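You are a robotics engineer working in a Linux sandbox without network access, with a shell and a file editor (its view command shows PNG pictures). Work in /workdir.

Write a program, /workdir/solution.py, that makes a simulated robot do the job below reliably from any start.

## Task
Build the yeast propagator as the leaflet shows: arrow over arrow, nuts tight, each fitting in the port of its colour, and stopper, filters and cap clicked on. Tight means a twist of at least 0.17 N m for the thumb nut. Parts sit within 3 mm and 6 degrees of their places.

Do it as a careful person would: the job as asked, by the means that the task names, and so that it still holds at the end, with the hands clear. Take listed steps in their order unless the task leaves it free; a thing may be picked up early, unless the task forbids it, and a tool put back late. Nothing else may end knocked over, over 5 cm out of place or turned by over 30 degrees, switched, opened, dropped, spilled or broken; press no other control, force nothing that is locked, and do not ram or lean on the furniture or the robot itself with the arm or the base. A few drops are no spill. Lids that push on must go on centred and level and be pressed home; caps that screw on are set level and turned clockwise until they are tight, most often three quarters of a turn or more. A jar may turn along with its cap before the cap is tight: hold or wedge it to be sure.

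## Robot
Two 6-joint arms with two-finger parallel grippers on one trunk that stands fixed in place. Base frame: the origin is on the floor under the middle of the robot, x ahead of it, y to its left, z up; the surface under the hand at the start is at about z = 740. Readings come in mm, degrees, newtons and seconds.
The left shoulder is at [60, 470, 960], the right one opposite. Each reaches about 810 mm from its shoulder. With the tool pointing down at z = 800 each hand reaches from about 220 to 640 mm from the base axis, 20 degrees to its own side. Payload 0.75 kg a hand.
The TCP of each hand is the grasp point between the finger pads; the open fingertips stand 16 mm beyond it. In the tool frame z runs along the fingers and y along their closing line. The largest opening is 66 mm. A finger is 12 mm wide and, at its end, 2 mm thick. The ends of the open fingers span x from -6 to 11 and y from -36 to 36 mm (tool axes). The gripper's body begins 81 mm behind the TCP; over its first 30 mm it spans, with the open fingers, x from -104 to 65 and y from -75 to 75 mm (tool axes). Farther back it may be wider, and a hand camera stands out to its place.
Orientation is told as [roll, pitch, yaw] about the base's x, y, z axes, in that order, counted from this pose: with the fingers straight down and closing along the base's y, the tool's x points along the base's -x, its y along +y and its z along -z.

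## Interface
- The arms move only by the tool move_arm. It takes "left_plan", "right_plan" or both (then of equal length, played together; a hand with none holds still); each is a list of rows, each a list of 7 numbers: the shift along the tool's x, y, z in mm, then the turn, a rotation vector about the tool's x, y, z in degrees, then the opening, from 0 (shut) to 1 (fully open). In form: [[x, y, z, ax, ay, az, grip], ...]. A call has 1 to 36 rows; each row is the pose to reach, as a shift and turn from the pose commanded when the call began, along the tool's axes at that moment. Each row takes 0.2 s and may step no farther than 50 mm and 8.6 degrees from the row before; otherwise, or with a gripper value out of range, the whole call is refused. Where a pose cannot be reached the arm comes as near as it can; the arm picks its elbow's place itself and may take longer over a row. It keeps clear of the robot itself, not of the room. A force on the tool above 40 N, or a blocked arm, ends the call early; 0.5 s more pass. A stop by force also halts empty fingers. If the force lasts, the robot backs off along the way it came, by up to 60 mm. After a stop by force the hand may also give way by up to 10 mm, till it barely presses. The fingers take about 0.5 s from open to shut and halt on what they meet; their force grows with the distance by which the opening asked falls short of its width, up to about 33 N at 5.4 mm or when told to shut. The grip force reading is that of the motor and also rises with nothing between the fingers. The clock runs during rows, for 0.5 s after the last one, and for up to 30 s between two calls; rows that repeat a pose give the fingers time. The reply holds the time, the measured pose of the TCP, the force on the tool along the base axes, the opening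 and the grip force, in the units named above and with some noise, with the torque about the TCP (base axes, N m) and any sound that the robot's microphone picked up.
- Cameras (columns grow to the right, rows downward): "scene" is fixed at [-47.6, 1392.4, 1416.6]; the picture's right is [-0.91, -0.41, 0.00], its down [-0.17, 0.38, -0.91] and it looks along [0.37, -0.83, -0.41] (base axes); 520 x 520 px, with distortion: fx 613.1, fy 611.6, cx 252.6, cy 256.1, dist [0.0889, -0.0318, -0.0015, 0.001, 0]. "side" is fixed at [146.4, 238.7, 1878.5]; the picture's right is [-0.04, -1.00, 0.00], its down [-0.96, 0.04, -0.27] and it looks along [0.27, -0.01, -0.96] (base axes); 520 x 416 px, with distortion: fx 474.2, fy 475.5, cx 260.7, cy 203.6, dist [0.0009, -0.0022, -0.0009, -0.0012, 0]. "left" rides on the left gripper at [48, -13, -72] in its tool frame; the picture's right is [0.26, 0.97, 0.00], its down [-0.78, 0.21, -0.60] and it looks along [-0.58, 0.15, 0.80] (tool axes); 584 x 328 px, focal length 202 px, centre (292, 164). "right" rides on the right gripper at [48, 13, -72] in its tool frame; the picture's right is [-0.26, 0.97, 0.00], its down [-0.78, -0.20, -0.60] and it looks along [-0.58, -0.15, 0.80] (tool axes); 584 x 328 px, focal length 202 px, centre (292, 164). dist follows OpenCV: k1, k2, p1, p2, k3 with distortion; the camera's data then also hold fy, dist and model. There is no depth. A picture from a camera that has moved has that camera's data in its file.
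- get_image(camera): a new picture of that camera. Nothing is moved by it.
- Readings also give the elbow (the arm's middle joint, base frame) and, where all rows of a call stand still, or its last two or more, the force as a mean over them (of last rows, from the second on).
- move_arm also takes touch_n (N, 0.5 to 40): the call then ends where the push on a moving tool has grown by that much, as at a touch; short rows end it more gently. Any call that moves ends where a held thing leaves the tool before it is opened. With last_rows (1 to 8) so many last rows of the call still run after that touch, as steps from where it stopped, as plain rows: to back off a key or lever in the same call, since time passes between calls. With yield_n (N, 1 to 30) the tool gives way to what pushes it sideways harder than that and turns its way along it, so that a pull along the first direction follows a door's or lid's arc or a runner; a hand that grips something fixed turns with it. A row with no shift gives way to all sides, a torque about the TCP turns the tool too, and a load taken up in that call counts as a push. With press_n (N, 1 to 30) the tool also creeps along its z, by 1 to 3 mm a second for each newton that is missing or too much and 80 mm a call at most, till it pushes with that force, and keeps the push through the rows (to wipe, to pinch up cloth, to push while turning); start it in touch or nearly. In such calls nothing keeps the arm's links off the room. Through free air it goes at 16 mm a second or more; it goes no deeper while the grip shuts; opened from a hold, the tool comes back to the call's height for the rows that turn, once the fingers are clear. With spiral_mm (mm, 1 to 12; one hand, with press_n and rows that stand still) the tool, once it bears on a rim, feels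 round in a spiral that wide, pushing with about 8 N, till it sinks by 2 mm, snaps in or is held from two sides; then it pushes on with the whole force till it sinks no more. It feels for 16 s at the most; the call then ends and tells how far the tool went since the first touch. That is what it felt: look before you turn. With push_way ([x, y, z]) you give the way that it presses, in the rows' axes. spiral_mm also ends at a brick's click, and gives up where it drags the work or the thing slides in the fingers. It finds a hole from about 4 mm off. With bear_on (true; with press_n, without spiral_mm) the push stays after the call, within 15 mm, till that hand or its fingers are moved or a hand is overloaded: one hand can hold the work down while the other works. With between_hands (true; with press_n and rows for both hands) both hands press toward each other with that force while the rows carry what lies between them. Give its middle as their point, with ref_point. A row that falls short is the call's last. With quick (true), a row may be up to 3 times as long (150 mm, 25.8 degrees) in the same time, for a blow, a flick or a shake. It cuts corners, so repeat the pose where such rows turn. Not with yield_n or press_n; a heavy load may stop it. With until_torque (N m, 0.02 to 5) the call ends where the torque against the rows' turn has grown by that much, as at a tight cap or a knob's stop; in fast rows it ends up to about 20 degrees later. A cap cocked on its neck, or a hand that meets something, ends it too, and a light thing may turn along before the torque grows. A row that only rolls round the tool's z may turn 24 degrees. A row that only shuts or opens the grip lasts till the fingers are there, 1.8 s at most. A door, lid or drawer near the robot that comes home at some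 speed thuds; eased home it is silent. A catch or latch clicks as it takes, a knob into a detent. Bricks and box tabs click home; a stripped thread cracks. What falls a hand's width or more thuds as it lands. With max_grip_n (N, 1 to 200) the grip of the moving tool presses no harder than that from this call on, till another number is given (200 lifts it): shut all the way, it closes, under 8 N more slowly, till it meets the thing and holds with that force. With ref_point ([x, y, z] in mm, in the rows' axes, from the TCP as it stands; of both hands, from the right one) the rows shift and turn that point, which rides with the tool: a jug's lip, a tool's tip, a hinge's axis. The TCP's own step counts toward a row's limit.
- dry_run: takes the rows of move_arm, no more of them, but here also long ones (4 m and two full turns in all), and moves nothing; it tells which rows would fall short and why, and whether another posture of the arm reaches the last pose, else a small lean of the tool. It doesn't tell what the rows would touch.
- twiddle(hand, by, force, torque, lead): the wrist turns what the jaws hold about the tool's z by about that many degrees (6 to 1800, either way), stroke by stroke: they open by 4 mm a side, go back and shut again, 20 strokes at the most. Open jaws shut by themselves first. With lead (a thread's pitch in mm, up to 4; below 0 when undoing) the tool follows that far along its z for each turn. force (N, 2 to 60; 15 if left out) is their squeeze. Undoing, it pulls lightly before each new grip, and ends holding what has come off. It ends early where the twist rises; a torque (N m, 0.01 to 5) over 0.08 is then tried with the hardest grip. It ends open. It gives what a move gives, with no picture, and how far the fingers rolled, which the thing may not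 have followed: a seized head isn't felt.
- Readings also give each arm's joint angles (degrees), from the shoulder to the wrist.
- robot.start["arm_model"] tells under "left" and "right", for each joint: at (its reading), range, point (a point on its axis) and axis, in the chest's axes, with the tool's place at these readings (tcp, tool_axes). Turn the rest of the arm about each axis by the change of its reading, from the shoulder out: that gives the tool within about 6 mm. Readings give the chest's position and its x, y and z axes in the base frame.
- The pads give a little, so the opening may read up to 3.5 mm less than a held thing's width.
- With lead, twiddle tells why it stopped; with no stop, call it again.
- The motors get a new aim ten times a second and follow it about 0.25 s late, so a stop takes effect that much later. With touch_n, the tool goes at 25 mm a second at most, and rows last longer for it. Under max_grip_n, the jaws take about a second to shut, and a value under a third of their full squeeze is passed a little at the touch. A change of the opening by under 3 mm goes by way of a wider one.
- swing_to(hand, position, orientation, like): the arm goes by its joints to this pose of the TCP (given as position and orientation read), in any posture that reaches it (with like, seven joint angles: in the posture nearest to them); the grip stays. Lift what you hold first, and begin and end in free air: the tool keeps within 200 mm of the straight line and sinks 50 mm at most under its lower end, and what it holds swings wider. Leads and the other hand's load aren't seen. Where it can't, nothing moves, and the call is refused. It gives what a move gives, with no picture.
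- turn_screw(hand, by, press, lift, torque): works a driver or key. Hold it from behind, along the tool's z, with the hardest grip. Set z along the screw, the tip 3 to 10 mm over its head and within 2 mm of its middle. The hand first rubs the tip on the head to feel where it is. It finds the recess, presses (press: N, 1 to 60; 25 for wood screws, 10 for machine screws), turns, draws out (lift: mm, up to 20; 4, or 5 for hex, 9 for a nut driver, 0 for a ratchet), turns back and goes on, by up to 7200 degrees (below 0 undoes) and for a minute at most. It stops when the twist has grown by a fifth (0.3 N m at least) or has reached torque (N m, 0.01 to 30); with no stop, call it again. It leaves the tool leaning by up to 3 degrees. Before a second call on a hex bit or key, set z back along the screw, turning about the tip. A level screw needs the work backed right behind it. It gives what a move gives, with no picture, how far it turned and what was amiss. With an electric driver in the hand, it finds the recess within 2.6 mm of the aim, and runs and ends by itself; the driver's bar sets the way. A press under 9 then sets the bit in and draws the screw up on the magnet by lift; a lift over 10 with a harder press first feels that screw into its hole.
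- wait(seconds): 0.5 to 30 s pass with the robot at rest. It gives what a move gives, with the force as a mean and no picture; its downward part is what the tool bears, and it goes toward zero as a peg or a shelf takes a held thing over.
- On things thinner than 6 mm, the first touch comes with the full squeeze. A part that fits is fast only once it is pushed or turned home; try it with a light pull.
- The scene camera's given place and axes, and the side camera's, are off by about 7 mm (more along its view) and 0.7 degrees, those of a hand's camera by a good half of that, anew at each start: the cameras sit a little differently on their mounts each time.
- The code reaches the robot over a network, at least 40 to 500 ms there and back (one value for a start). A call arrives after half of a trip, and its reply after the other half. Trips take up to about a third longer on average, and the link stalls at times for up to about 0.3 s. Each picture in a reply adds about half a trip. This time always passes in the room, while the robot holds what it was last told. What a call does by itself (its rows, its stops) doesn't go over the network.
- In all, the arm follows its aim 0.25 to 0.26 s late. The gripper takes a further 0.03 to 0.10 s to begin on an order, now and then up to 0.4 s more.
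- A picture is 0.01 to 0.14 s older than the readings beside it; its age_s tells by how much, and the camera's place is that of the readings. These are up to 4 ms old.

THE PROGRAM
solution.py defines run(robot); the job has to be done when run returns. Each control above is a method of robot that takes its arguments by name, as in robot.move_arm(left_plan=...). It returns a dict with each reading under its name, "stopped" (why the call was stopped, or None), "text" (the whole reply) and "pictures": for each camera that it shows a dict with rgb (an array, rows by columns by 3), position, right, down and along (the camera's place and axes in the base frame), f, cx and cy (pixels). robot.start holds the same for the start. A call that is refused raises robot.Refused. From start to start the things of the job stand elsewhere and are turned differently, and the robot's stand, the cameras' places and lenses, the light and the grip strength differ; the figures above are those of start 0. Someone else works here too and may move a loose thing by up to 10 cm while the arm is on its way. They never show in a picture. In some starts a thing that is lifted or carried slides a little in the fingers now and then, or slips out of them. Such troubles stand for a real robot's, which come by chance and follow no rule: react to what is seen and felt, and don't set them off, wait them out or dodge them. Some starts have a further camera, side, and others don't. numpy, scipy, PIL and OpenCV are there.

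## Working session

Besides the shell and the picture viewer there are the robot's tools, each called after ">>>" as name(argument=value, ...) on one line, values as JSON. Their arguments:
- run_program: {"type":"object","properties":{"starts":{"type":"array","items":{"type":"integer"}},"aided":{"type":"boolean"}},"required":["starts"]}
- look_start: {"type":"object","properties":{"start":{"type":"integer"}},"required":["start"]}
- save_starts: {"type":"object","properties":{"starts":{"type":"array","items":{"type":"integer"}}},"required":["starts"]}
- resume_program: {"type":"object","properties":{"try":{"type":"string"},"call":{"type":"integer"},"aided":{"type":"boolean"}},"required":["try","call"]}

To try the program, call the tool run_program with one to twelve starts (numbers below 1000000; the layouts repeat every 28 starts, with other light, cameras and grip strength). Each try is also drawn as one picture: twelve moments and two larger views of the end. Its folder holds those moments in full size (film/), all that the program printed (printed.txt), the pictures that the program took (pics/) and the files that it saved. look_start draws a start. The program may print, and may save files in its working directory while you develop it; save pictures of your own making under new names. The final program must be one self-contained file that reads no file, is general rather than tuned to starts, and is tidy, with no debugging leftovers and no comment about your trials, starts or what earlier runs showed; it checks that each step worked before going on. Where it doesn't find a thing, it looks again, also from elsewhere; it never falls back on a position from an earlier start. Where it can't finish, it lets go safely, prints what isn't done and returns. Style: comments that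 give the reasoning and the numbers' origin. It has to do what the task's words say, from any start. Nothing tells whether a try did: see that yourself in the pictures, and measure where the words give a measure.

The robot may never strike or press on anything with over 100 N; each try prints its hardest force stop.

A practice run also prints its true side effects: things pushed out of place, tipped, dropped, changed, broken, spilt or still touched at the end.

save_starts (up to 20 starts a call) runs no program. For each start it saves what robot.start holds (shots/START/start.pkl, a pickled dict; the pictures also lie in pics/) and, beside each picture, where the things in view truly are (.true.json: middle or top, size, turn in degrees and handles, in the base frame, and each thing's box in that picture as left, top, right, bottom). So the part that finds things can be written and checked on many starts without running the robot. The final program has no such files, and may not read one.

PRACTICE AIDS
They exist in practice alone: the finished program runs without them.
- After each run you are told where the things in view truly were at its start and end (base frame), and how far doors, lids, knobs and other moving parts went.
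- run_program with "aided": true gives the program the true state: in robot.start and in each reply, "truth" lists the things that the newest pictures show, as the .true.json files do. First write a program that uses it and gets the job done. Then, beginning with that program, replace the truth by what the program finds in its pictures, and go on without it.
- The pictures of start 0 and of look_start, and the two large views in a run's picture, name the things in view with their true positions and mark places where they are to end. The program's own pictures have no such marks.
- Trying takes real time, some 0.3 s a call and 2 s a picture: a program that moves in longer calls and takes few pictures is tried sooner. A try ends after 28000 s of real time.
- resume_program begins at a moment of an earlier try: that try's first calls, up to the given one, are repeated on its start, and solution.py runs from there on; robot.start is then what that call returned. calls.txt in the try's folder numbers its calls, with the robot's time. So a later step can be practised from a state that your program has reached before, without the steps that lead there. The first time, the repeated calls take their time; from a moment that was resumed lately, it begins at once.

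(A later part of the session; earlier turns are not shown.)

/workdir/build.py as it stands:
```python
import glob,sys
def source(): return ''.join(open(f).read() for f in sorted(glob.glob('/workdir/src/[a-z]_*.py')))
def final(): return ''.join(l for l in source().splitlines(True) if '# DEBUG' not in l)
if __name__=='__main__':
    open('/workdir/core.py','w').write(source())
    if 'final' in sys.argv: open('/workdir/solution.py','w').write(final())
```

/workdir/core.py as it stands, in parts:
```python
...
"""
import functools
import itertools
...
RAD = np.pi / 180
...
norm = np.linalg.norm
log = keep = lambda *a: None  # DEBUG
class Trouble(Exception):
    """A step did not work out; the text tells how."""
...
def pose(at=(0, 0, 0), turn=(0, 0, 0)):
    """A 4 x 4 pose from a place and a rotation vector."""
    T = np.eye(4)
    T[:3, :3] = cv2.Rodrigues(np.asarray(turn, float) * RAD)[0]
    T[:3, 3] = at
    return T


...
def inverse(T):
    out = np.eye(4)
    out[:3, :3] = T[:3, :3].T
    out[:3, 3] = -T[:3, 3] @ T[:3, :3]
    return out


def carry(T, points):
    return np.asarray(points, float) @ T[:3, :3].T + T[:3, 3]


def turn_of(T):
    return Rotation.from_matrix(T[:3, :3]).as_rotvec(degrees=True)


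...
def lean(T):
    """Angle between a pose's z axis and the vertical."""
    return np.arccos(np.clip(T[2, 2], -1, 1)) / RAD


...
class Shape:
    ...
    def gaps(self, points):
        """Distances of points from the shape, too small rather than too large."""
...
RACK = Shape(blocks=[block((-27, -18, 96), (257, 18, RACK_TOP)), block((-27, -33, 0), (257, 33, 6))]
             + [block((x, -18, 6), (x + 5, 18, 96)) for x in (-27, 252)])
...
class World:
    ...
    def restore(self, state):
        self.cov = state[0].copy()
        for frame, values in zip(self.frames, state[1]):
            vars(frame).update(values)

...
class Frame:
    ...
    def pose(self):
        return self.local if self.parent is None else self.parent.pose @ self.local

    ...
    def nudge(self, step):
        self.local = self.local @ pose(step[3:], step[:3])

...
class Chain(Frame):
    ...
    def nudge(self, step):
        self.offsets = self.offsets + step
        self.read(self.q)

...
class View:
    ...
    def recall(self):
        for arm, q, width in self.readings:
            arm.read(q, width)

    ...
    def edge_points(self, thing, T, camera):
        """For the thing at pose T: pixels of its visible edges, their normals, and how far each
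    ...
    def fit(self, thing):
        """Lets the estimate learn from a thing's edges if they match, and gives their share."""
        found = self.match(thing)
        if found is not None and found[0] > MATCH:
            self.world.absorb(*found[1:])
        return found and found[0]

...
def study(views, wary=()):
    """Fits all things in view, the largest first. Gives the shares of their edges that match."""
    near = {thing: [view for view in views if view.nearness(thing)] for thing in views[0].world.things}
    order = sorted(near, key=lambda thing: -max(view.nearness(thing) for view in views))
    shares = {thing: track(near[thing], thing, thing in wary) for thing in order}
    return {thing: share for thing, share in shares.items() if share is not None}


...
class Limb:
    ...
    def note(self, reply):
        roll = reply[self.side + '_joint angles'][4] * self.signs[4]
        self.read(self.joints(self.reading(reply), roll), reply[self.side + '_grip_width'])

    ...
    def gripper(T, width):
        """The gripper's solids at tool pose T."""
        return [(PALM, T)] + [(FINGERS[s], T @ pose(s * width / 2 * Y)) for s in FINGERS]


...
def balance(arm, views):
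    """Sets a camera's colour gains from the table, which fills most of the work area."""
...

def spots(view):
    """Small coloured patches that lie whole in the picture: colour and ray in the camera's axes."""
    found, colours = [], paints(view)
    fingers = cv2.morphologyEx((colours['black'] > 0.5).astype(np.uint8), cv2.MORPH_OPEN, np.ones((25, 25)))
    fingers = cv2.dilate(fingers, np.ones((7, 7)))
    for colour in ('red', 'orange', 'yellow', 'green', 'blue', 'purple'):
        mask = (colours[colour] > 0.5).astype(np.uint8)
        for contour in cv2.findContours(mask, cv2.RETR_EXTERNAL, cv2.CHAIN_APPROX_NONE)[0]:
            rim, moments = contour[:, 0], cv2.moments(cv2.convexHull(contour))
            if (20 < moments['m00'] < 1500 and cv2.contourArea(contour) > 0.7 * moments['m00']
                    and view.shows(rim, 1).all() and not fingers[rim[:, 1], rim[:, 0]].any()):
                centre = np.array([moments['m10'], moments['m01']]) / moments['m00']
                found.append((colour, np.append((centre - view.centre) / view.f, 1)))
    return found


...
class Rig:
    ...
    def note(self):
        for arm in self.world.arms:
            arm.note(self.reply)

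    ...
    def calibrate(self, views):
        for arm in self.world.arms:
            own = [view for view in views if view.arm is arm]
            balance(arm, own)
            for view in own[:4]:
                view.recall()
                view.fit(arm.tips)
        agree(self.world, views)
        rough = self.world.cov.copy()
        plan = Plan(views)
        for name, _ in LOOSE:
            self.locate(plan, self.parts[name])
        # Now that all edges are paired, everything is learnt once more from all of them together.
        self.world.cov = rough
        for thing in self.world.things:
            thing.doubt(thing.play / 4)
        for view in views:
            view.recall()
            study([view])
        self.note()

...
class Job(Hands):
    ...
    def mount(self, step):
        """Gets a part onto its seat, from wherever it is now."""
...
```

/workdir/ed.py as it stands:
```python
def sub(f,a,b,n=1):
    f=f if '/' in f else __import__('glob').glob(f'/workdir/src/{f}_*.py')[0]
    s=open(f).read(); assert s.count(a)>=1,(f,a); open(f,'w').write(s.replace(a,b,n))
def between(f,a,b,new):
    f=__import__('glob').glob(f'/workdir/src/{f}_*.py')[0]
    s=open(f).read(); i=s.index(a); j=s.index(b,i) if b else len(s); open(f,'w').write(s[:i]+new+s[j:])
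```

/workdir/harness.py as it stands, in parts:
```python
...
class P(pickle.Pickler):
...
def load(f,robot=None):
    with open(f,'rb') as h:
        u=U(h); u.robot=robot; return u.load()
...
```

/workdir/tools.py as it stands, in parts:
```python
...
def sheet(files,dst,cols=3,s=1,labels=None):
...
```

View /workdir/v/a.png

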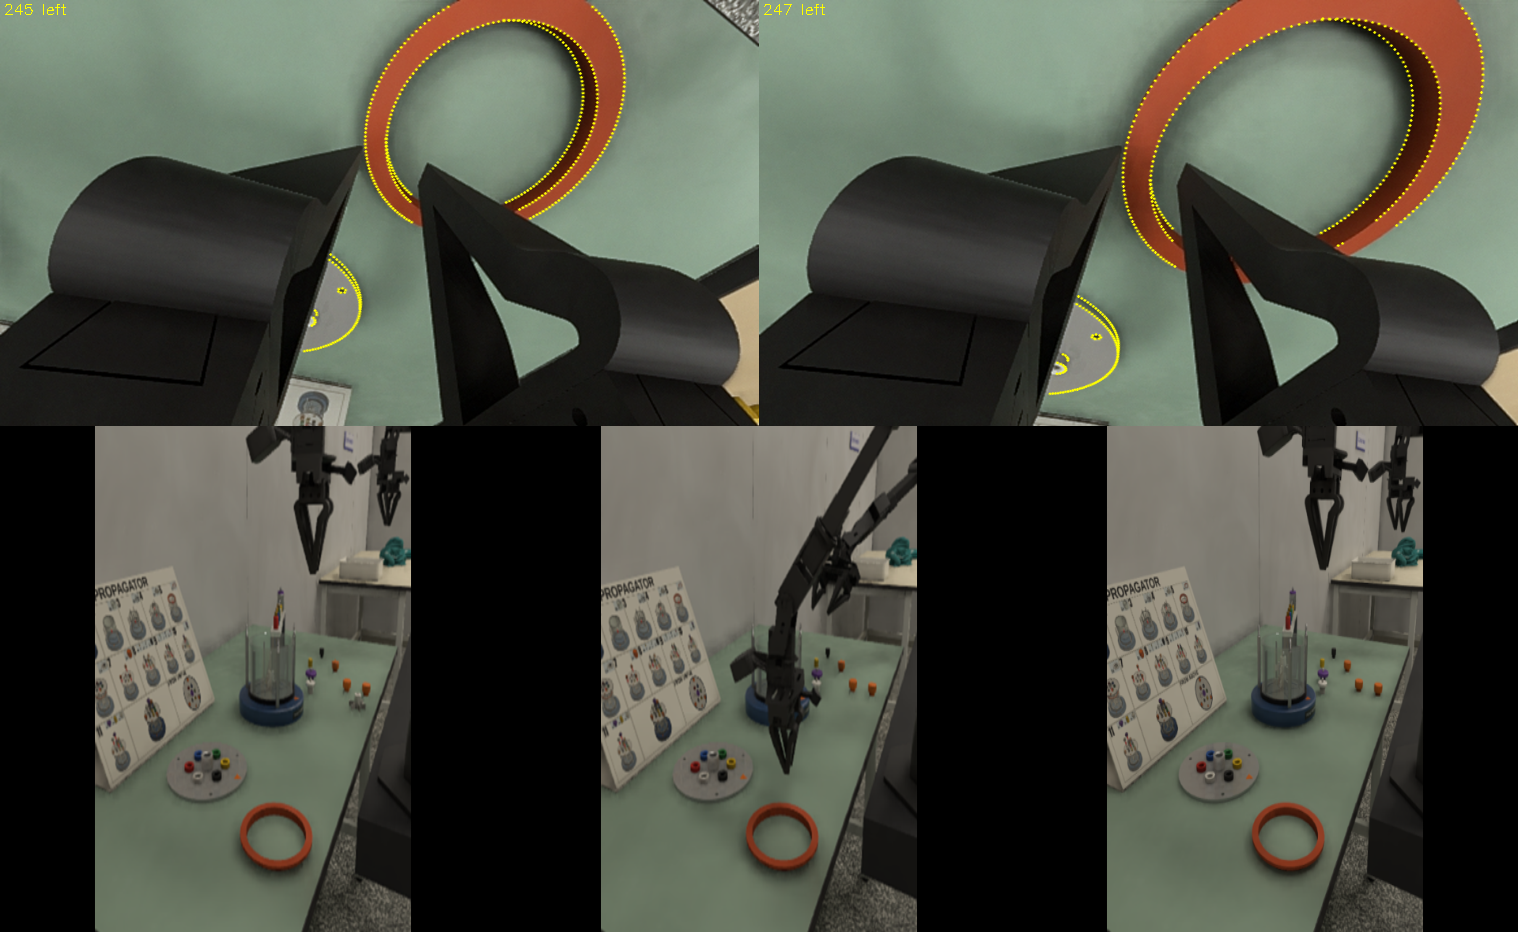

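```bash
cd /workdir && for s in 28 29 31; do grep -A14 "choose left gasket" runs/037_start$s/log.txt | grep "choose\|down\|closed" | cut -c1-130; done; ./lg 037_start30 253 291 | grep "down\|look\|choose"| cut -c1-130; python - <<'E'
import harness,core as c,numpy as np,pickle,glob
from core import *
rig,(vs,w)=harness.load('runs/037_start30/snap/0247.pkl')
for v in vs: v.__dict__.pop('image',None)
study(vs,w)
a=rig.left; g=rig.parts['gasket']
print(g.pose[:3,3],lean(g.pose),'cam',a.camera.local[:3,3],a.mount[:3,3],'off',a.chain.offsets,'base',a.base.pose[:3,3]-a.shoulder,'tips',a.tips.local[:3,3])
cs=pickle.load(open('runs/037_start30/calls.pkl','rb'))
for n,name,kw,o in cs:
    if n in(246,248,249,251):
        a.note(o); P=np.vstack([carry(T,s.skin[s.skin[:,2]>15]) for s,T in a.gripper(a.pose,a.width)[1:]]); L=carry(inverse(g.pose),P)
        print(n,a.pose[:3,3],lean(a.pose),a.width,'r',norm(L[:,:2],axis=1).round(1),'z',L[:,2].min(),L[:,2].max())
E
```

```text
 178 choose left gasket [4.09 4.78 5.36 6.10]
 184 down left off [0.16 1.31 1.32] [ 0.2  -0.23  0.11] F [0.10 1.40 2.50]
 186 down left off [ 0.78  0.14 -0.31] [ 0.11  0.07 -0.29] F [0.10 1.30 3.00]
 187 closed left gasket 10.60 21.00 at [  0.04 -62.9   -0.97]
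 155 choose left gasket [3.80 4.83 4.83 6.14]
 161 down left off [1.02 1.1  0.65] [ 0.28 -0.1   0.13] F [1.40 0.70 1.80]
 163 down left off [0.58 0.14 0.69] [-0.12 -0.11  0.03] F [0.90 0.70 1.90]
 164 closed left gasket 11.10 33.30 at [ -0.33 -62.73   0.22]
 176 choose left gasket [4.24 3.75 5.89 5.60]
 182 down left off [1.43 0.65 1.24] [ 0.09 -0.18 -0.  ] F [1.00 0.70 1.70]
 184 down left off [1.38 0.87 0.6 ] [-0.09 -0.23  0.1 ] F [1.60 0.50 2.90]
 186 down left off [0.38 0.32 0.27] [-0.05 -0.01 -0.1 ] F [0.80 -0.10 2.30]
 187 closed left gasket 11.50 31.50 at [-0.14 63.02 -0.17]
 254 choose left gasket [5.98 3.76 7.51 5.35]
 256 look l gasket:0.96
 258 look l gasket:0.97
 263 choose left gasket [5.97 3.76 7.51 5.35]
 265 look l gasket:0.96
 267 look l gasket:0.95
 269 down left off [-6.95 -1.41 3.42] [-.2 1.28 -.67] F [-19.3 -2.4 34.6]
 274 choose left gasket [5.96 3.77 7.51 5.35]
 276 look l gasket:0.96
 278 look l gasket:0.97
 283 choose left gasket [5.95 3.78 7.52 5.36]
 285 look l gasket:0.96
 287 look l gasket:0.96
[335.09 564.72 740.  ] 0.0 cam [ 44.33 -12.38 -67.66] [ 48.35 -12.8  -72.4 ] off [-1.01  0.21  0.02  2.32 -0.14 -0.32] base [ 1.94 -1.96  7.37] tips [ 0.51 -0.84 -0.67]
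246 [349.53 505.13 785.02] 179.76736387341865 24.3 r [49.3 47.4 49.  48.  47.  49.2 47.2 75.5 73.5 75.3 74.3 73.3 75.5 73.5] z 28.97766622331062 29.028365692876378
248 [343.98 501.85 771.87] 178.9663799441604 24.3 r [51.1 49.1 51.3 50.3 49.3 52.1 50.1 77.4 75.4 77.5 76.5 75.5 78.  76. ] z 15.628981303158184 16.168523235919793
249 [343.51 501.36 762.38] 179.01957413621338 24.3 r [51.7 49.7 52.1 51.1 50.1 52.8 50.9 78.  76.  78.3 77.3 76.3 78.8 76.8] z 6.36064422831646 6.534903150765217
251 [346.38 502.11 762.83] 179.3429574327378 24.4 r [51.4 49.4 51.4 50.4 49.4 51.9 50.  77.7 75.8 77.8 76.8 75.8 78.1 76.1] z 6.733693138172498 6.990447101625136
```

```bash
cd /workdir && cat > cal.py <<'E'
import harness,core as c,numpy as np,pickle,glob,sys
from core import *
for r in sys.argv[1:]:
  for d in sorted(glob.glob(f'runs/{r}*')):
    cks=sorted(glob.glob(d+'/snap/ck*.pkl'))
    for f in (cks[0],cks[len(cks)//2],cks[-1]) if cks else ():
        rig=harness.load(f)
        print(d[5:],f[-8:-4],' | '.join(f"cam{(a.camera.local-a.mount)[:3,3].round(1)} base{(a.base.pose[:3,3]-a.shoulder).round(1)} tips{a.tips.local[:3,3].round(1)}" for a in rig.both))
E
python cal.py 037 021 | sed -E 's/\[ +/[/g; s/  +/ /g'
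```

```text
037_start28 0042 cam[-0.5 2.7 3.6] base[-1.2 4.9 0.9] tips[-0. 0. -0.1] | cam[-0.3 -3.4 -3.8] base[2.1 -4.3 -0.3] tips[0.1 0. -0.1]
037_start28 0664 cam[-0.5 2.7 3.6] base[-1.2 4.7 0.5] tips[-0. -0. 0.] | cam[-0.3 -3.3 -3.5] base[1.3 -4.4 2.1] tips[0.1 0.1 0.2]
037_start28 1099 cam[-0.5 2.6 3.4] base[-1.3 4.8 0.4] tips[-0. -0.1 -0.2] | cam[-0.2 -3.4 -3.7] base[1.5 -4.4 1.5] tips[0.2 0.1 -0. ]
037_start29 0042 cam[-4.9 -0.2 2.6] base[0.2 1.6 1.5] tips[0. -0. -0.] | cam[-4.1 -0.3 -0.1] base[-1.1 -2.5 0.5] tips[0.1 0. -0. ]
037_start29 0304 cam[-4.9 -0.3 2.7] base[-0.2 1.4 1.6] tips[0. -0.1 0.1] | cam[-4.1 -0.3 -0.1] base[-1.5 -2.4 2. ] tips[0.1 0. -0. ]
037_start29 0757 cam[-4.8 -0.3 2.5] base[-0.1 1.4 1.2] tips[0.1 -0.1 -0.1] | cam[-4.2 -0.2 -0.1] base[-1.1 -2.9 2.4] tips[0. 0. 0.]
037_start30 0042 cam[-4.3 1.1 4.7] base[1.5 -2.8 5.6] tips[0.3 -0.4 -0.7] | cam[-2.7 -2.6 6.7] base[0.6 -0.2 2.2] tips[-0. -0. 0.1]
037_start30 0136 cam[-4.1 0.7 4.7] base[2. -2.5 7.6] tips[0.4 -0.7 -0.7] | cam[-2.7 -2.6 6.6] base[0.8 0.7 2. ] tips[-0. 0. -0.1]
037_start30 0243 cam[-4. 0.4 4.7] base[1.9 -2. 7.7] tips[0.5 -0.8 -0.7] | cam[-2.7 -2.6 6.6] base[0.9 0.6 1.9] tips[-0. 0. -0.1]
037_start31 0042 cam[-1.9 3.1 3. ] base[0. 2. 1.7] tips[-0. 0. -0.1] | cam[-1.8 -1.5 12. ] base[0.8 -1.8 1.7] tips[-0. 0. 0.1]
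037_start31 0625 cam[-1.9 3.1 3.1] base[-0.1 2. 1.1] tips[-0.1 -0. 0.1] | cam[-1.8 -1.5 12.2] base[1.1 -1.6 2.2] tips[-0. 0. 0.2]
037_start31 1025 cam[-1.9 3.1 3. ] base[-0.2 1.9 1.1] tips[-0.1 -0.1 0. ] | cam[-1.8 -1.4 12.1] base[1.6 -2.1 2.2] tips[0. 0. 0.2]
021_start1 0042 cam[1.7 1.9 -0.2] base[-0.8 2.4 0.6] tips[0. -0. -0.1] | cam[-2.9 -5. 8.8] base[-1.4 -2.3 -0.5] tips[0.1 0. -0.1]
021_start1 0050 cam[1.7 1.9 -0.2] base[-0.9 2.4 1.4] tips[0. -0. -0.] | cam[-2.9 -5. 8.8] base[-1.4 -2.2 -0.5] tips[0.1 0. -0.1]
021_start1 0068 cam[1.8 2. -0.2] base[-1. 2.4 1.3] tips[0. -0. -0.] | cam[-2.9 -5. 8.8] base[-1.5 -1.9 0.2] tips[0.1 -0. -0.1]
021_start26 0042 cam[-5.6 5.2 5.2] base[-0.5 0.4 0.6] tips[0.1 0. -0. ] | cam[-0.8 -3.5 -4.1] base[-1. -1. 2.5] tips[0. 0.1 0. ]
021_start26 0110 cam[-5.6 5.2 5.4] base[-0.8 0.5 0.8] tips[0.1 0.1 0.1] | cam[-0.8 -3.5 -4. ] base[-0.9 -0.8 2.9] tips[0.1 0.1 0.1]
021_start26 0137 cam[-5.6 5.2 5.4] base[-0.9 0.4 0.8] tips[0.1 0. 0.1] | cam[-0.8 -3.5 -4.1] base[-1.2 -0.5 2.4] tips[-0. 0.1 0. ]
021_start3 0042 cam[-2.6 0.9 -2. ] base[-0.1 1.9 2. ] tips[0. -0. -0.1] | cam[2.2 -0.9 -3.7] base[0.9 -2.4 1.7] tips[0.1 0. -0. ]
021_start3 0042 cam[-2.6 0.9 -2. ] base[-0.1 1.9 2. ] tips[0. -0. -0.1] | cam[2.2 -0.9 -3.7] base[0.9 -2.4 1.7] tips[0.1 0. -0. ]
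021_start3 0042 cam[-2.6 0.9 -2. ] base[-0.1 1.9 2. ] tips[0. -0. -0.1] | cam[2.2 -0.9 -3.7] base[0.9 -2.4 1.7] tips[0.1 0. -0. ]
021_start8 0042 cam[1.2 3. -2.4] base[3.9 1.1 1.6] tips[-0.1 0. 0.1] | cam[-3.8 -3.9 3.7] base[0.2 -2.4 1.8] tips[0. 0. 0.1]
021_start8 0244 cam[1.2 2.9 -2.2] base[4. 1.4 1.4] tips[-0.1 -0. 0.2] | cam[-3.8 -3.9 3.8] base[0.4 -2.2 2.1] tips[0. 0. 0.2]
021_start8 0509 cam[1.3 2.9 -2.2] base[4.1 1.4 1.3] tips[-0. -0. 0.2] | cam[-3.9 -4. 3.9] base[0.3 -2.4 2.2] tips[-0. -0. 0.3]
```

```bash
cd /workdir && cat > tipv.py <<'E'
import harness,core as c,numpy as np,sys,cv2,glob
from core import *
from tools import sheet
ims=[]
for d in sys.argv[1:]:
    d,side=d.split(':')
    _,vs=harness.load(glob.glob(f'runs/{d}*/snap/0042.pkl')[0]); rig=harness.load(glob.glob(f'runs/{d}*/snap/ck0042.pkl')[0])
    arm=getattr(rig,side)
    for v in [v for v in vs if v.arm.side==side][:2]:
        v.arm=arm; v.world=rig.world; s=2.6
        im=cv2.resize((v.rgb[...,::-1]*1.4).clip(0,255).astype(np.uint8),None,fx=s,fy=s,interpolation=cv2.INTER_CUBIC)
        for p in v.edge_points(arm.tips,arm.tips.pose,arm.camera.pose)[0]: cv2.circle(im,tuple(np.round(((p+.5)*s-.5)*16).astype(int)),14,(0,255,255),-1,cv2.LINE_AA,4)
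        ims.append(im[int(70*s):int(260*s),int(100*s):int(520*s)])
sheet(ims,'v/a.png',1,1,['']*len(ims))
E
python tipv.py 037_start30:left
```

```text
(no output)
```

View /workdir/v/a.png

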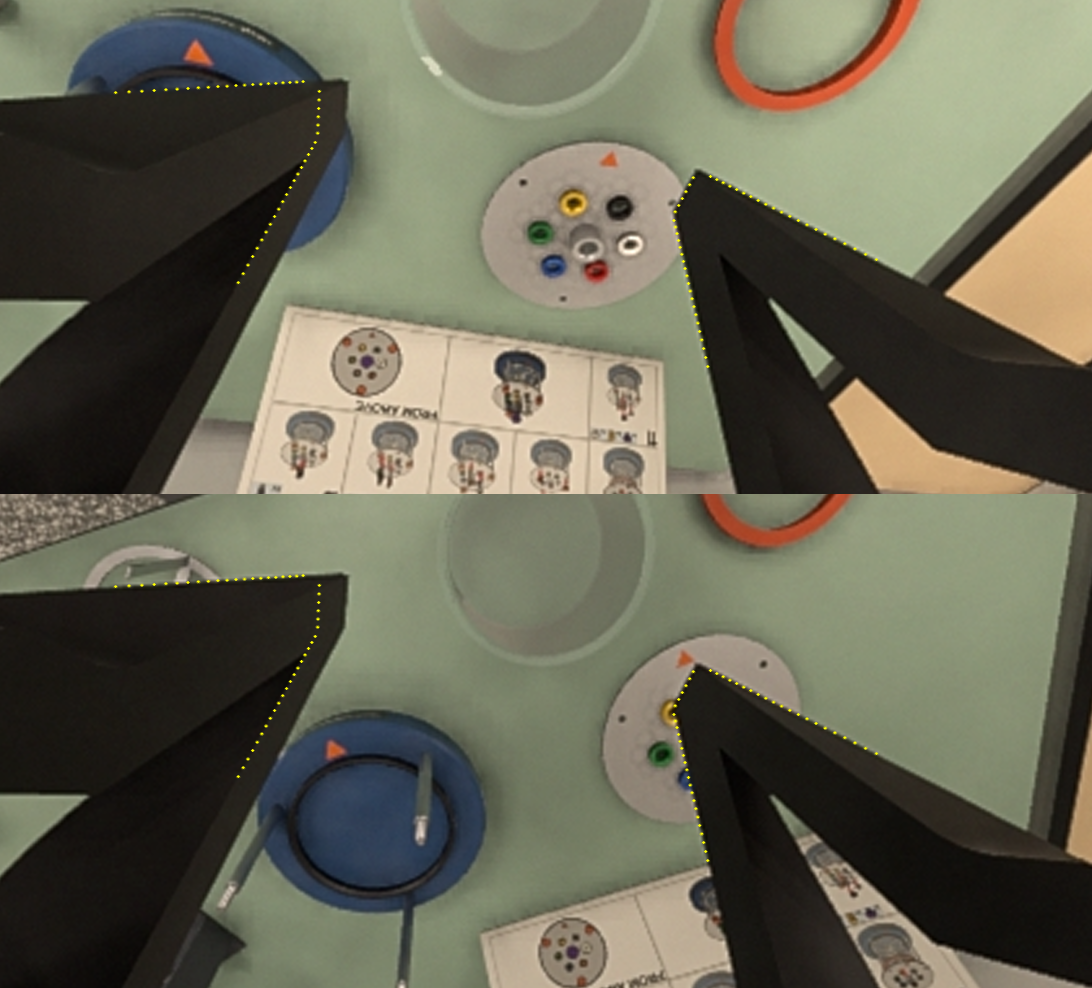

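```bash
cd /workdir && python - <<'E'
from ed import *
sub('e','''def spots(view):''','''def find_fingers(arm, views):
    """Places a camera by its hand's fingers. They alone stay put in all its views, so the median
    of these shows their outline; flattening the dark tones hides the edges within them."""
    world, outline = arm.world, copy.copy(views[0])
    outline.image = np.median([view.image for view in views], 0).clip(0.35).astype(np.float32)
    outline.recall()
    start, results = world.state(), []
    for depth in range(-12, 13, 4):
        world.restore(start)
        arm.camera.nudge(np.array([0, 0, 0, 0, 0, depth]))
        results.append((outline.fit(arm.tips) or 0, world.state()))
    share, state = max(results, key=lambda r: r[0])
    log('fingers', arm.side, [r[0] for r in results])  # DEBUG
    if share < 0.7:
        raise Trouble(f'the {arm.side} camera does not show its fingers')
    world.restore(state)
    for view in views[:4]:
        view.recall()
        view.fit(arm.tips)


def spots(view):''')
sub('g','''            for view in own[:4]:
                view.recall()
                view.fit(arm.tips)
''','''            find_fingers(arm, own)
''')
sub('a','import functools','import copy\nimport functools')
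E
python build.py; ls runs/*/snap/004[0-4].pkl | wc -l; cat > t20.py <<'E'
import harness,core as c,numpy as np,glob,sys,time
from core import *
c.log=lambda *a: a[0]=='fingers' and print('   ',a[1][0],np.round(a[2],2),end='')
for f in sorted(glob.glob('runs/*/snap/0042.pkl')):
    try: rig,vs=harness.load(f)
    except Exception as e: print(f,e); continue
    if not isinstance(vs,list): continue
    print(f[5:16],end=''); t=time.time()
    for a in rig.both:
        own=[v for v in vs if v.arm is a]; balance(a,own); find_fingers(a,own); print((a.camera.local-a.mount)[:3,3].round(1),end='')
    print(round(time.time()-t,1))
E
python t20.py | sed -E 's/\[ +/[/g; s/  +/ /g; s/0\./\./g'; python - <<'E'
import harness,core as c,numpy as np
from core import *
rig=harness.load('runs/037_start31/snap/ck1025.pkl')
for n in ('exhaust filter','rack','stand'): T=rig.parts[n].pose; print(n,T[:3,3],turn_of(T))
print(carry(inverse(rig.parts['rack'].pose),rig.parts['exhaust filter'].pose[:3,3]))
E
python show.py 037_start31 1025 s=1.3 >/dev/null; cp runs/037_start31/film/11* v/a.png
```

```text
23
011_start0/exhaust filter [530.06 112.85 740.  ] [ -0.  -0. 180.]
rack [554.25  26.55 740.  ] [ -0.    -0.   -60.13]
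stand [527.53 256.97 740.  ] [ 0.   -0.   -0.16]
[-86.89  22.     0.  ]Traceback (most recent call last):
  File "/workdir/t20.py", line 9, in <module>
    for a in rig.both:
             ^^^^^^^^
AttributeError: 'Rig' object has no attribute 'both'
```

View /workdir/v/a.png

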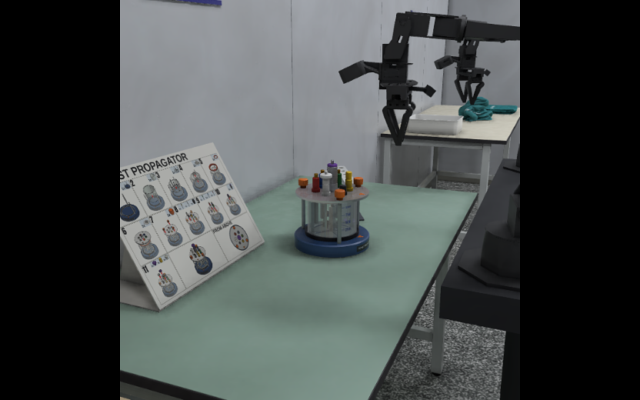

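```bash
cd /workdir && sed -i 's/for a in rig.both:/for a in rig.world.arms:/' t20.py && python t20.py 2>&1 | sed -E 's/\[ +/[/g; s/  +/ /g; s/0\./\./g'; python - <<'E'
import harness,core as c,numpy as np,glob
from core import *
seen=set()
for f in sorted(glob.glob('runs/*/snap/ck0042.pkl'))[::-1]:
    s=int(f.split('/')[1].split('start')[1])%28
    if s in seen: continue
    try: rig=harness.load(f); P=rig.parts
    except Exception as e: continue
    seen.add(s); S=P['stand'].pose[:3,3]; R=inverse(P['rack'].pose)
    print(s,'stand',S[:2].round(),' '.join(f"{n[:3]}{P[n].pose[:2,3].round().astype(int)}s{norm(P[n].pose[:3,3]-S):.0f}r{RACK.gaps(carry(R,P[n].pose[:3,3])[None]+3*Z)[0]:.0f}" for n in ('exhaust filter','air filter','cap','stopper')))
E
```

```text
011_start0/ l [1. .82 1. 1. 1. 1. 1. ][2.1 1.3 -2.9] r [.99 .99 .99 .99 .99 .99 .99][-3.1 .6 4.7].3
011_start22 l [.99 .99 .99 .99 .99 .99 .72][1.8 -.7 -1. ] r [.99 .99 .99 .99 .99 .99 .99][2.7 -.1 -2. ].2
011_start7/ l [.99 .99 .99 .99 .99 .99 .99][-.8 .8 6.2] r [.99 .82 .99 .99 .99 .99 .99][-1.9 -1.3 -2.8].2
011_start8/ l [.99 .99 .99 .79 .99 .99 .99][1.2 2.3 -2.4] r [.99 .83 .83 .99 .99 .99 .99][-3.7 -3.7 3.6].2
021_start1/ l [.99 .99 .99 .99 .99 .99 .99][1.8 1.9 -.1] r [.41 .36 .99 .99 .99 .99 .99][-2.7 -4.6 9. ].2
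021_start26 l [.51 1. 1. 1. 1. 1. 1. ][-5.4 5.1 5.4] r [.99 .99 .99 .99 .99 .99 .96][-.7 -3.2 -4. ].3
021_start3/ l [.99 .99 .99 .99 .99 .99 .99][-2.4 .9 -1.7] r [.99 .99 .99 .99 .99 .99 .78][2.1 -.5 -3.6].3
021_start8/ l [.99 .99 .99 .79 .99 .99 .99][1.2 2.3 -2.4] r [.82 .8 .8 .84 .99 .99 .99][-3.8 -3.7 3.6].3
037_start28 l [.79 .99 .78 .76 .99 .99 .99][-.3 2.8 3.6] r [.68 .99 .99 .99 .99 .77 .99][-.1 -3.4 -3.5].3
037_start29 l [.54 .99 .99 .99 .99 .99 .79][-5. -.4 2.6] r [.73 .99 .99 .99 .99 .99 .99][-4.1 -.1 . ].2
037_start30 l [.99 .99 .99 .99 .99 .99 .99][-2.6 -3.1 -1.1] r [.99 .99 .99 .99 .99 .99 .99][-2.5 -2.4 6.7].2
037_start31 l [.99 .99 .99 .99 .99 .99 .99][-1.9 3.1 3. ] r [.35 .36 .99 .99 .99 .99 .99][-1.7 -1.3 12. ].2
3 stand [528. 257.] exh[530 113]s144r60 air[471  59]s206r42 cap[366 -68]s363r177 sto[ 451 -138]s402r138
2 stand [527. 156.] exh[471 -66]s229r96 air[449   7]s168r94 cap[ 512 -181]s337r94 sto[ 496 -279]s435r141
1 stand [539. 321.] exh[467 118]s216r128 air[466 172]s166r139 cap[449  38]s297r130 sto[482 -94]s419r73
0 stand [511. 264.] exh[492  -3]s268r75 air[479 120]s147r59 cap[405 -29]s312r166 sto[ 513 -136]s400r86
8 stand [522. 150.] exh[469 -75]s231r146 air[528   7]s143r91 cap[ 462 -195]s350r149 sto[ 445 -266]s423r164
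26 stand [532. 142.] exh[476 -87]s235r144 air[421  -6]s185r224 cap[ 456 -189]s340r125 sto[ 495 -279]s423r56
7 stand [495. 145.] exh[449 -87]s237r163 air[481 -19]s165r146 cap[ 466 -187]s333r125 sto[ 545 -210]s359r43
22 stand [531. 334.] exh[448  76]s271r123 air[453 171]s181r136 cap[475 -17]s355r78 sto[434  -9]s356r120
```

```bash
cd /workdir && for d in runs/037* runs/021*; do grep -A22 "closed left vessel" $d/log.txt | grep "closed\|look\|moved\|PECK" | cut -c6-100 | tr '\n' '|' | sed -E 's/\[ +/[/g; s/  +/ /g; s/0\./\./g'; echo; done; python - <<'E'
import harness,core as c,numpy as np,glob
from core import *
for d in sorted(glob.glob('runs/037*')+glob.glob('runs/021*')):
    out=[]
    for f in sorted(glob.glob(d+'/snap/00[4-9]*.pkl')):
        rig,x=harness.load(f)
        v=rig.parts['vessel']
        if v.parent is rig.left.tool: out.append(f"{f[-7:-4]}:{np.arcsin(v.local[1,2])/RAD*np.sign(v.local[1,3]):.1f},{np.arcsin(v.local[0,2])/RAD:.1f},z{v.local[2,3]:.0f}")
    print(d[5:],out)
E
```

```text
closed left vessel 5.40 2.20 at [-.83 -65.16 .68]|look l vessel:.30|look lr stand:.67 vessel:.42|moved vessel .30 .69 [3.95 13.9 -13.47] [7.6 -2.63 -.24]|look lr stand:.68 vessel:.69|
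closed left vessel 5.40 32.80 at [.22 -65.26 .17]|look l vessel:.66|look lr stand:.76 vessel:.74|look lr stand:.74 vessel:.71|PECK vessel 0 [.09 1.19] -2.85 lean .26 F -3.00|look lr vessel:.70|
closed left vessel 4.30 29.10 at [1.02 -64.85 .91]|moved vessel .48 .64 [-.96 -8.12 7.32] [-4.91 -.51 -1.3 ]|look l vessel:.64|look lr stand:.69 vessel:.58|look lr stand:.68 vessel:.56|PECK vessel 0 [-.97 .22] -7.69 lean .23 F .50|look lr vessel:.71|
closed left vessel 5.80 31.20 at [.99 -65.55 .48]|look l vessel:.67|look lr stand:.75 vessel:.69|look lr stand:.74 vessel:.70|PECK vessel 0 [.31 .13] -4.51 lean .11 F -1.40|
closed left vessel 5.30 29.70 at [-.73 -64.71 .17]|look l vessel:.64|look lr stand:.75 vessel:.77|look lr stand:.76 vessel:.74|look lr stand:.75 vessel:.76|look lr vessel:.75|
closed left vessel 5.10 19.80 at [-.25 63.3 1.94]|look l vessel:.69|look lr stand:.71 vessel:.67|look lr stand:.72 vessel:.66|look lr stand:.73 vessel:.73|look lr stand:.73 vessel:.70|look lr stand:.72 vessel:.69|

closed left vessel 5.00 22.40 at [1.07 -65.28 .3 ]|look l vessel:.71|look lr stand:.78 vessel:.75|look lr stand:.78 vessel:.72|look lr stand:.79 vessel:.75|look lr stand:.77 vessel:.72|look lr stand:.77 vessel:.74|
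021_start1 ['050:10.0,-0.3,z110', '054:7.5,-1.1,z107', '057:7.7,-1.2,z106', '060:7.7,-1.2,z106', '064:7.7,-1.2,z106']
021_start26 ['050:10.0,-0.1,z112', '054:8.7,1.5,z110', '057:9.0,1.5,z110', '060:9.1,1.5,z110', '063:9.1,1.4,z110', '066:9.1,1.4,z110', '069:9.1,1.5,z110', '072:9.1,1.4,z110', '077:9.1,1.4,z110']
021_start3 []
021_start8 ['051:10.0,-0.0,z110', '055:7.9,1.3,z107', '058:7.9,1.3,z107', '061:8.0,1.2,z107', '064:8.1,1.3,z107', '067:8.1,1.3,z107', '070:8.1,1.3,z107', '073:8.1,1.3,z107', '078:8.1,1.2,z107']
037_start28 ['051:10.0,-0.1,z110', '055:10.0,-0.1,z110', '062:11.6,0.6,z113', '066:19.6,0.3,z123']
037_start29 ['051:10.0,0.2,z110', '055:7.3,-0.6,z107', '059:7.4,-0.8,z106']
037_start30 ['064:10.0,0.1,z111', '068:5.6,2.4,z103', '072:5.6,2.2,z103']
037_start31 ['051:10.0,0.0,z110', '055:8.2,0.3,z108', '059:8.4,0.2,z108']
```

```bash
cd /workdir && for s in 28 29 31; do echo == $s; grep -E "TIGHTEN|idle|stroke" runs/037_start$s/log.txt | sed -E 's/\[ +/[/g; s/  +/ /g' | cut -c1-170; grep PECK runs/037_start$s/log.txt | sed -E 's/^ *[0-9]+ PECK (.*) ([0-9]+) \[.*/\1 \2/' | awk '{k=$1 $2; if (NF==2) k=$1; n[k]++; if(!(k in o)){o[k]=1; ord[++c]=k}} END{for(i=1;i<=c;i++) printf "%s:%d ", ord[i], n[ord[i]]; print ""}'; grep CHECKPOINT runs/037_start$s/log.txt | grep "survey\|run down\|tight\|plate" | cut -c17- | tr '\n' '|'; echo; done
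```

```text
== 28
 283 stroke nut 1 165 160.00
 334 idle [-0.08 -0.01 -0.03 -0.02 -0.03 -0.07 -0.01 -0.04 0.02 0. -0.04 0.04 -0.04]
 378 stroke nut 2 305 180.00
 418 idle [0.05 0.01 0.04 0. 0.03 0.01 0.01]
 478 stroke nut 3 305 180.00
 518 idle [0.04 0.02 0.05 0.04 0.02 0.05 0.04]
 542 TIGHTEN nut 1 0.08 [5 3 -1 5 -2 0 -6 -5 0 3 1 11]
 566 TIGHTEN nut 2 0.08 [6 3 -1 2 7 3 3 2 5 7 1 6 7 4 17]
 590 TIGHTEN nut 3 0.08 [1 0 6 -1 -2 -6 -2 1 -4 -2 -1 1 6 11]
 602 TIGHTEN nut 1 0.26 [14 16 27]
 614 TIGHTEN nut 2 0.26 [21 22 25]
 628 TIGHTEN nut 3 0.26 [19 6 -2 18 25]
 640 TIGHTEN nut 1 0.26 [24 13 27]
 652 TIGHTEN nut 2 0.26 [6 15 27]
 663 TIGHTEN nut 3 0.26 [20 30]
vessel:1 bafflecage:2 impeller1:1 impeller2:1 gasket:1 headplate:1 nut1:1 nut2:1 nut3:2 stopper:1 samplepipe:1 airpipe:1 temperatureprobe:6 oxygenprobe:1 acidityprobe:1 condenser:1 cap:1 airfilter:1 exhaustfilter:1 
survey t 69.60 real 79|head plate t 309.60 real 334|head plate t 328.40 real 357|run down t 526.20 real 622|run down t 660.90 real 958|run down t 823.30 real 1419|tight t 1027.80 real 1872|
== 29
 243 stroke nut 1 165 150.00
 294 idle [-0.09 -0.11 -0.14 0. -0.11 -0.05 0.02 -0.09 0.01 -0.07 -0.09 -0.16 -0.04]
 326 stroke nut 2 305 180.00
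 366 idle [0.05 0.05 0.03 0.02 0.04 0. 0.04]
 402 stroke nut 3 305 180.00
 442 idle [0.01 0.04 0.03 0. 0.07 -0.02 0.05]
 452 TIGHTEN nut 1 0.08 [10]
 475 TIGHTEN nut 2 0.08 [0 2 -5 -7 -1 -1 -1 0 4 -1 2 -4 0 1 3 11]
 494 TIGHTEN nut 3 0.08 [-1 0 2 0 2 4 4 2 8 6 11]
 523 TIGHTEN nut 1 0.26 [24 4 1 8 8 4 8 9 2 0 2 3 1 5 9 18 21]
 532 TIGHTEN nut 2 0.26 [25 44]
 545 TIGHTEN nut 3 0.26 [5 8 13 20 24 37]
 558 TIGHTEN nut 1 0.26 [19 26]
 567 TIGHTEN nut 2 0.26 [2 47]
 579 TIGHTEN nut 3 0.26 [17 26 35]
vessel:1 bafflecage:1 impeller1:1 impeller2:1 gasket:1 headplate:1 nut1:1 nut2:1 nut3:1 stopper:1 samplepipe:1 airpipe:2 
survey t 71.20 real 80|head plate t 278.40 real 308|head plate t 297.60 real 335|run down t 458.60 real 588|run down t 586.40 real 899|run down t 715.10 real 1353|tight t 913.80 real 1801|
== 31
 269 stroke nut 1 145 150.00
 328 idle [-0.13 -0.08 -0.11 -0.12 -0.07 0.03 -0.04 -0.07 -0.13 -0.07 -0.1 -0.02 -0.1 -0.06 0.06]
 383 stroke nut 2 305 180.00
 423 idle [0.07 0.04 0.06 0.04 0. 0.07 0.02]
 457 stroke nut 3 305 180.00
 497 idle [0.06 0.04 -0.01 0.02 0.06 0.06 0.03]
 507 TIGHTEN nut 1 0.08 [7 0 11]
 529 TIGHTEN nut 2 0.08 [-3 -2 -1 2 0 -1 2 -5 -3 -2 5 3 2 6 11]
 549 TIGHTEN nut 3 0.08 [2 -2 -1 0 -2 -1 2 -3 -3 5 4 9]
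 575 TIGHTEN nut 1 0.26 [8 6 10 14 8 1 7 -9 5 3 0 11 9 5 18 28]
 584 TIGHTEN nut 2 0.26 [17 36]
 598 TIGHTEN nut 3 0.26 [4 10 11 24 35]
 606 TIGHTEN nut 1 0.26 [32]
 615 TIGHTEN nut 2 0.26 [12 33]
 624 TIGHTEN nut 3 0.26 [14 40]
vessel:1 bafflecage:1 impeller1:1 impeller2:1 gasket:1 headplate:1 nut1:1 nut2:1 nut3:1 stopper:1 samplepipe:2 airpipe:1 temperatureprobe:1 oxygenprobe:1 acidityprobe:1 condenser:1 cap:3 airfilter:1 
survey t 73.20 real 79|head plate t 323.70 real 336|head plate t 343.90 real 357|run down t 522.00 real 665|run down t 688.80 real 1065|run down t 819.00 real 1511|tight t 1014.00 real 1928|
```

```bash
cd /workdir && for s in 28 29 30 31; do echo == $s; grep " moved " runs/037_start$s/log.txt | sed -E 's/\[ +/[/g; s/  +/ /g; s/0\./\./g' | cut -c1-90 | tr '\n' '|'; echo; done; cat > slide.py <<'E'
"""changes of the held parts' poses in the fingers between looks"""
import harness,core as c,numpy as np,glob,sys
from core import *
for d in sorted(sum((glob.glob(f'runs/{r}*') for r in sys.argv[1:]),[])):
    last={}; out=[]
    for f in sorted(glob.glob(d+'/snap/*.pkl'),key=lambda f:(f[-8:-4],'ck' in f)):
        x=harness.load(f); rig=x[0] if isinstance(x,tuple) else x
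        for a in rig.both:
            k=a.side
            if not a.held: last.pop(k,None); continue
            t=a.held; p=carry(t.local,a.hold.height*Z); u=t.local[:3,2]
            if k in last and last[k][0]==t.name:
                dp=p-last[k][1]; da=np.arccos(min(1,u@last[k][2]))/RAD
                if norm(dp)>1.5 or da>2.5: out.append(f"{f[-8:-4]} {t.name} {dp.round(1)} {da:.0f}deg")
            last[k]=t.name,p,u
    print(d[5:],' | '.join(out))
E
python slide.py 037 | sed -E 's/\[ +/[/g; s/  +/ /g'
```

```text
== 28
 62 moved vessel .30 .69 [3.95 13.9 -13.47] [7.6 -2.63 -.24]| 702 moved stopper .56 .92 [1.42 -.43 -4.17] [-.19 -.75 . ]|1060 moved air pipe .63 .76 [-.38 -.48 .7 ] [-.32 .06 -. ]|1088 moved condenser .57 .72 [-1.05 -2.23 1.77] [-1.38 1.08 .05]|
== 29
 129 moved impeller 1 .61 .80 [.61 .09 -.5 ] [.1 -.17 7.48]| 780 moved air pipe .37 .52 [-.26 -.33 -12.24] [.14 -.81 -.01]| 780 moved air pipe .52 .58 [.17 -.53 -12.33] [-1.02 -1.96 -.04]| 783 moved air pipe .36 .53 [.65 -.48 -11.87] [-1.43 -4. -.11]| 783 moved air pipe .53 .59 [-.19 -2.93 -11.05] [-.49 -4.93 -1.94]| 786 moved air pipe .32 .66 [.21 -.15 -1.77] [1.16 -4.12 4.26]|
== 30
 64 moved vessel .48 .64 [-.96 -8.12 7.32] [-4.91 -.51 -1.3 ]| 99 moved baffle cage .52 .85 [2.08 .95 -.02] [.95 -.37 -.25]| 156 moved impeller 1 .36 .65 [.88 2.72 3.96] [-1.9 -.75 .99]| 223 moved impeller 2 .43 .87 [2.46 .42 .76] [.46 .5 -.02]|
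== 31

037_start28 0062 vessel [-0.3 0. 2.7] 2deg | 0066 vessel [0.6 3. 14.3] 8deg | 0261 nut 1 [0.6 0. -1.1] 3deg | 1052 air filter [0.2 0. -1.5] 2deg
037_start29 0051 vessel [-0.4 0.4 -3.9] 3deg | 0304 nut 2 [1.2 0.1 -0.3] 3deg
037_start30 0064 vessel [2.4 -0.1 -8.4] 5deg | 0099 baffle cage [-1. 1.3 0. ] 1deg | 0156 impeller 1 [3.1 1.7 -3.9] 2deg | 0223 impeller 2 [-1.1 2.4 -0.8] 1deg
037_start31 0051 vessel [-1.3 -0.2 -2.9] 2deg
```

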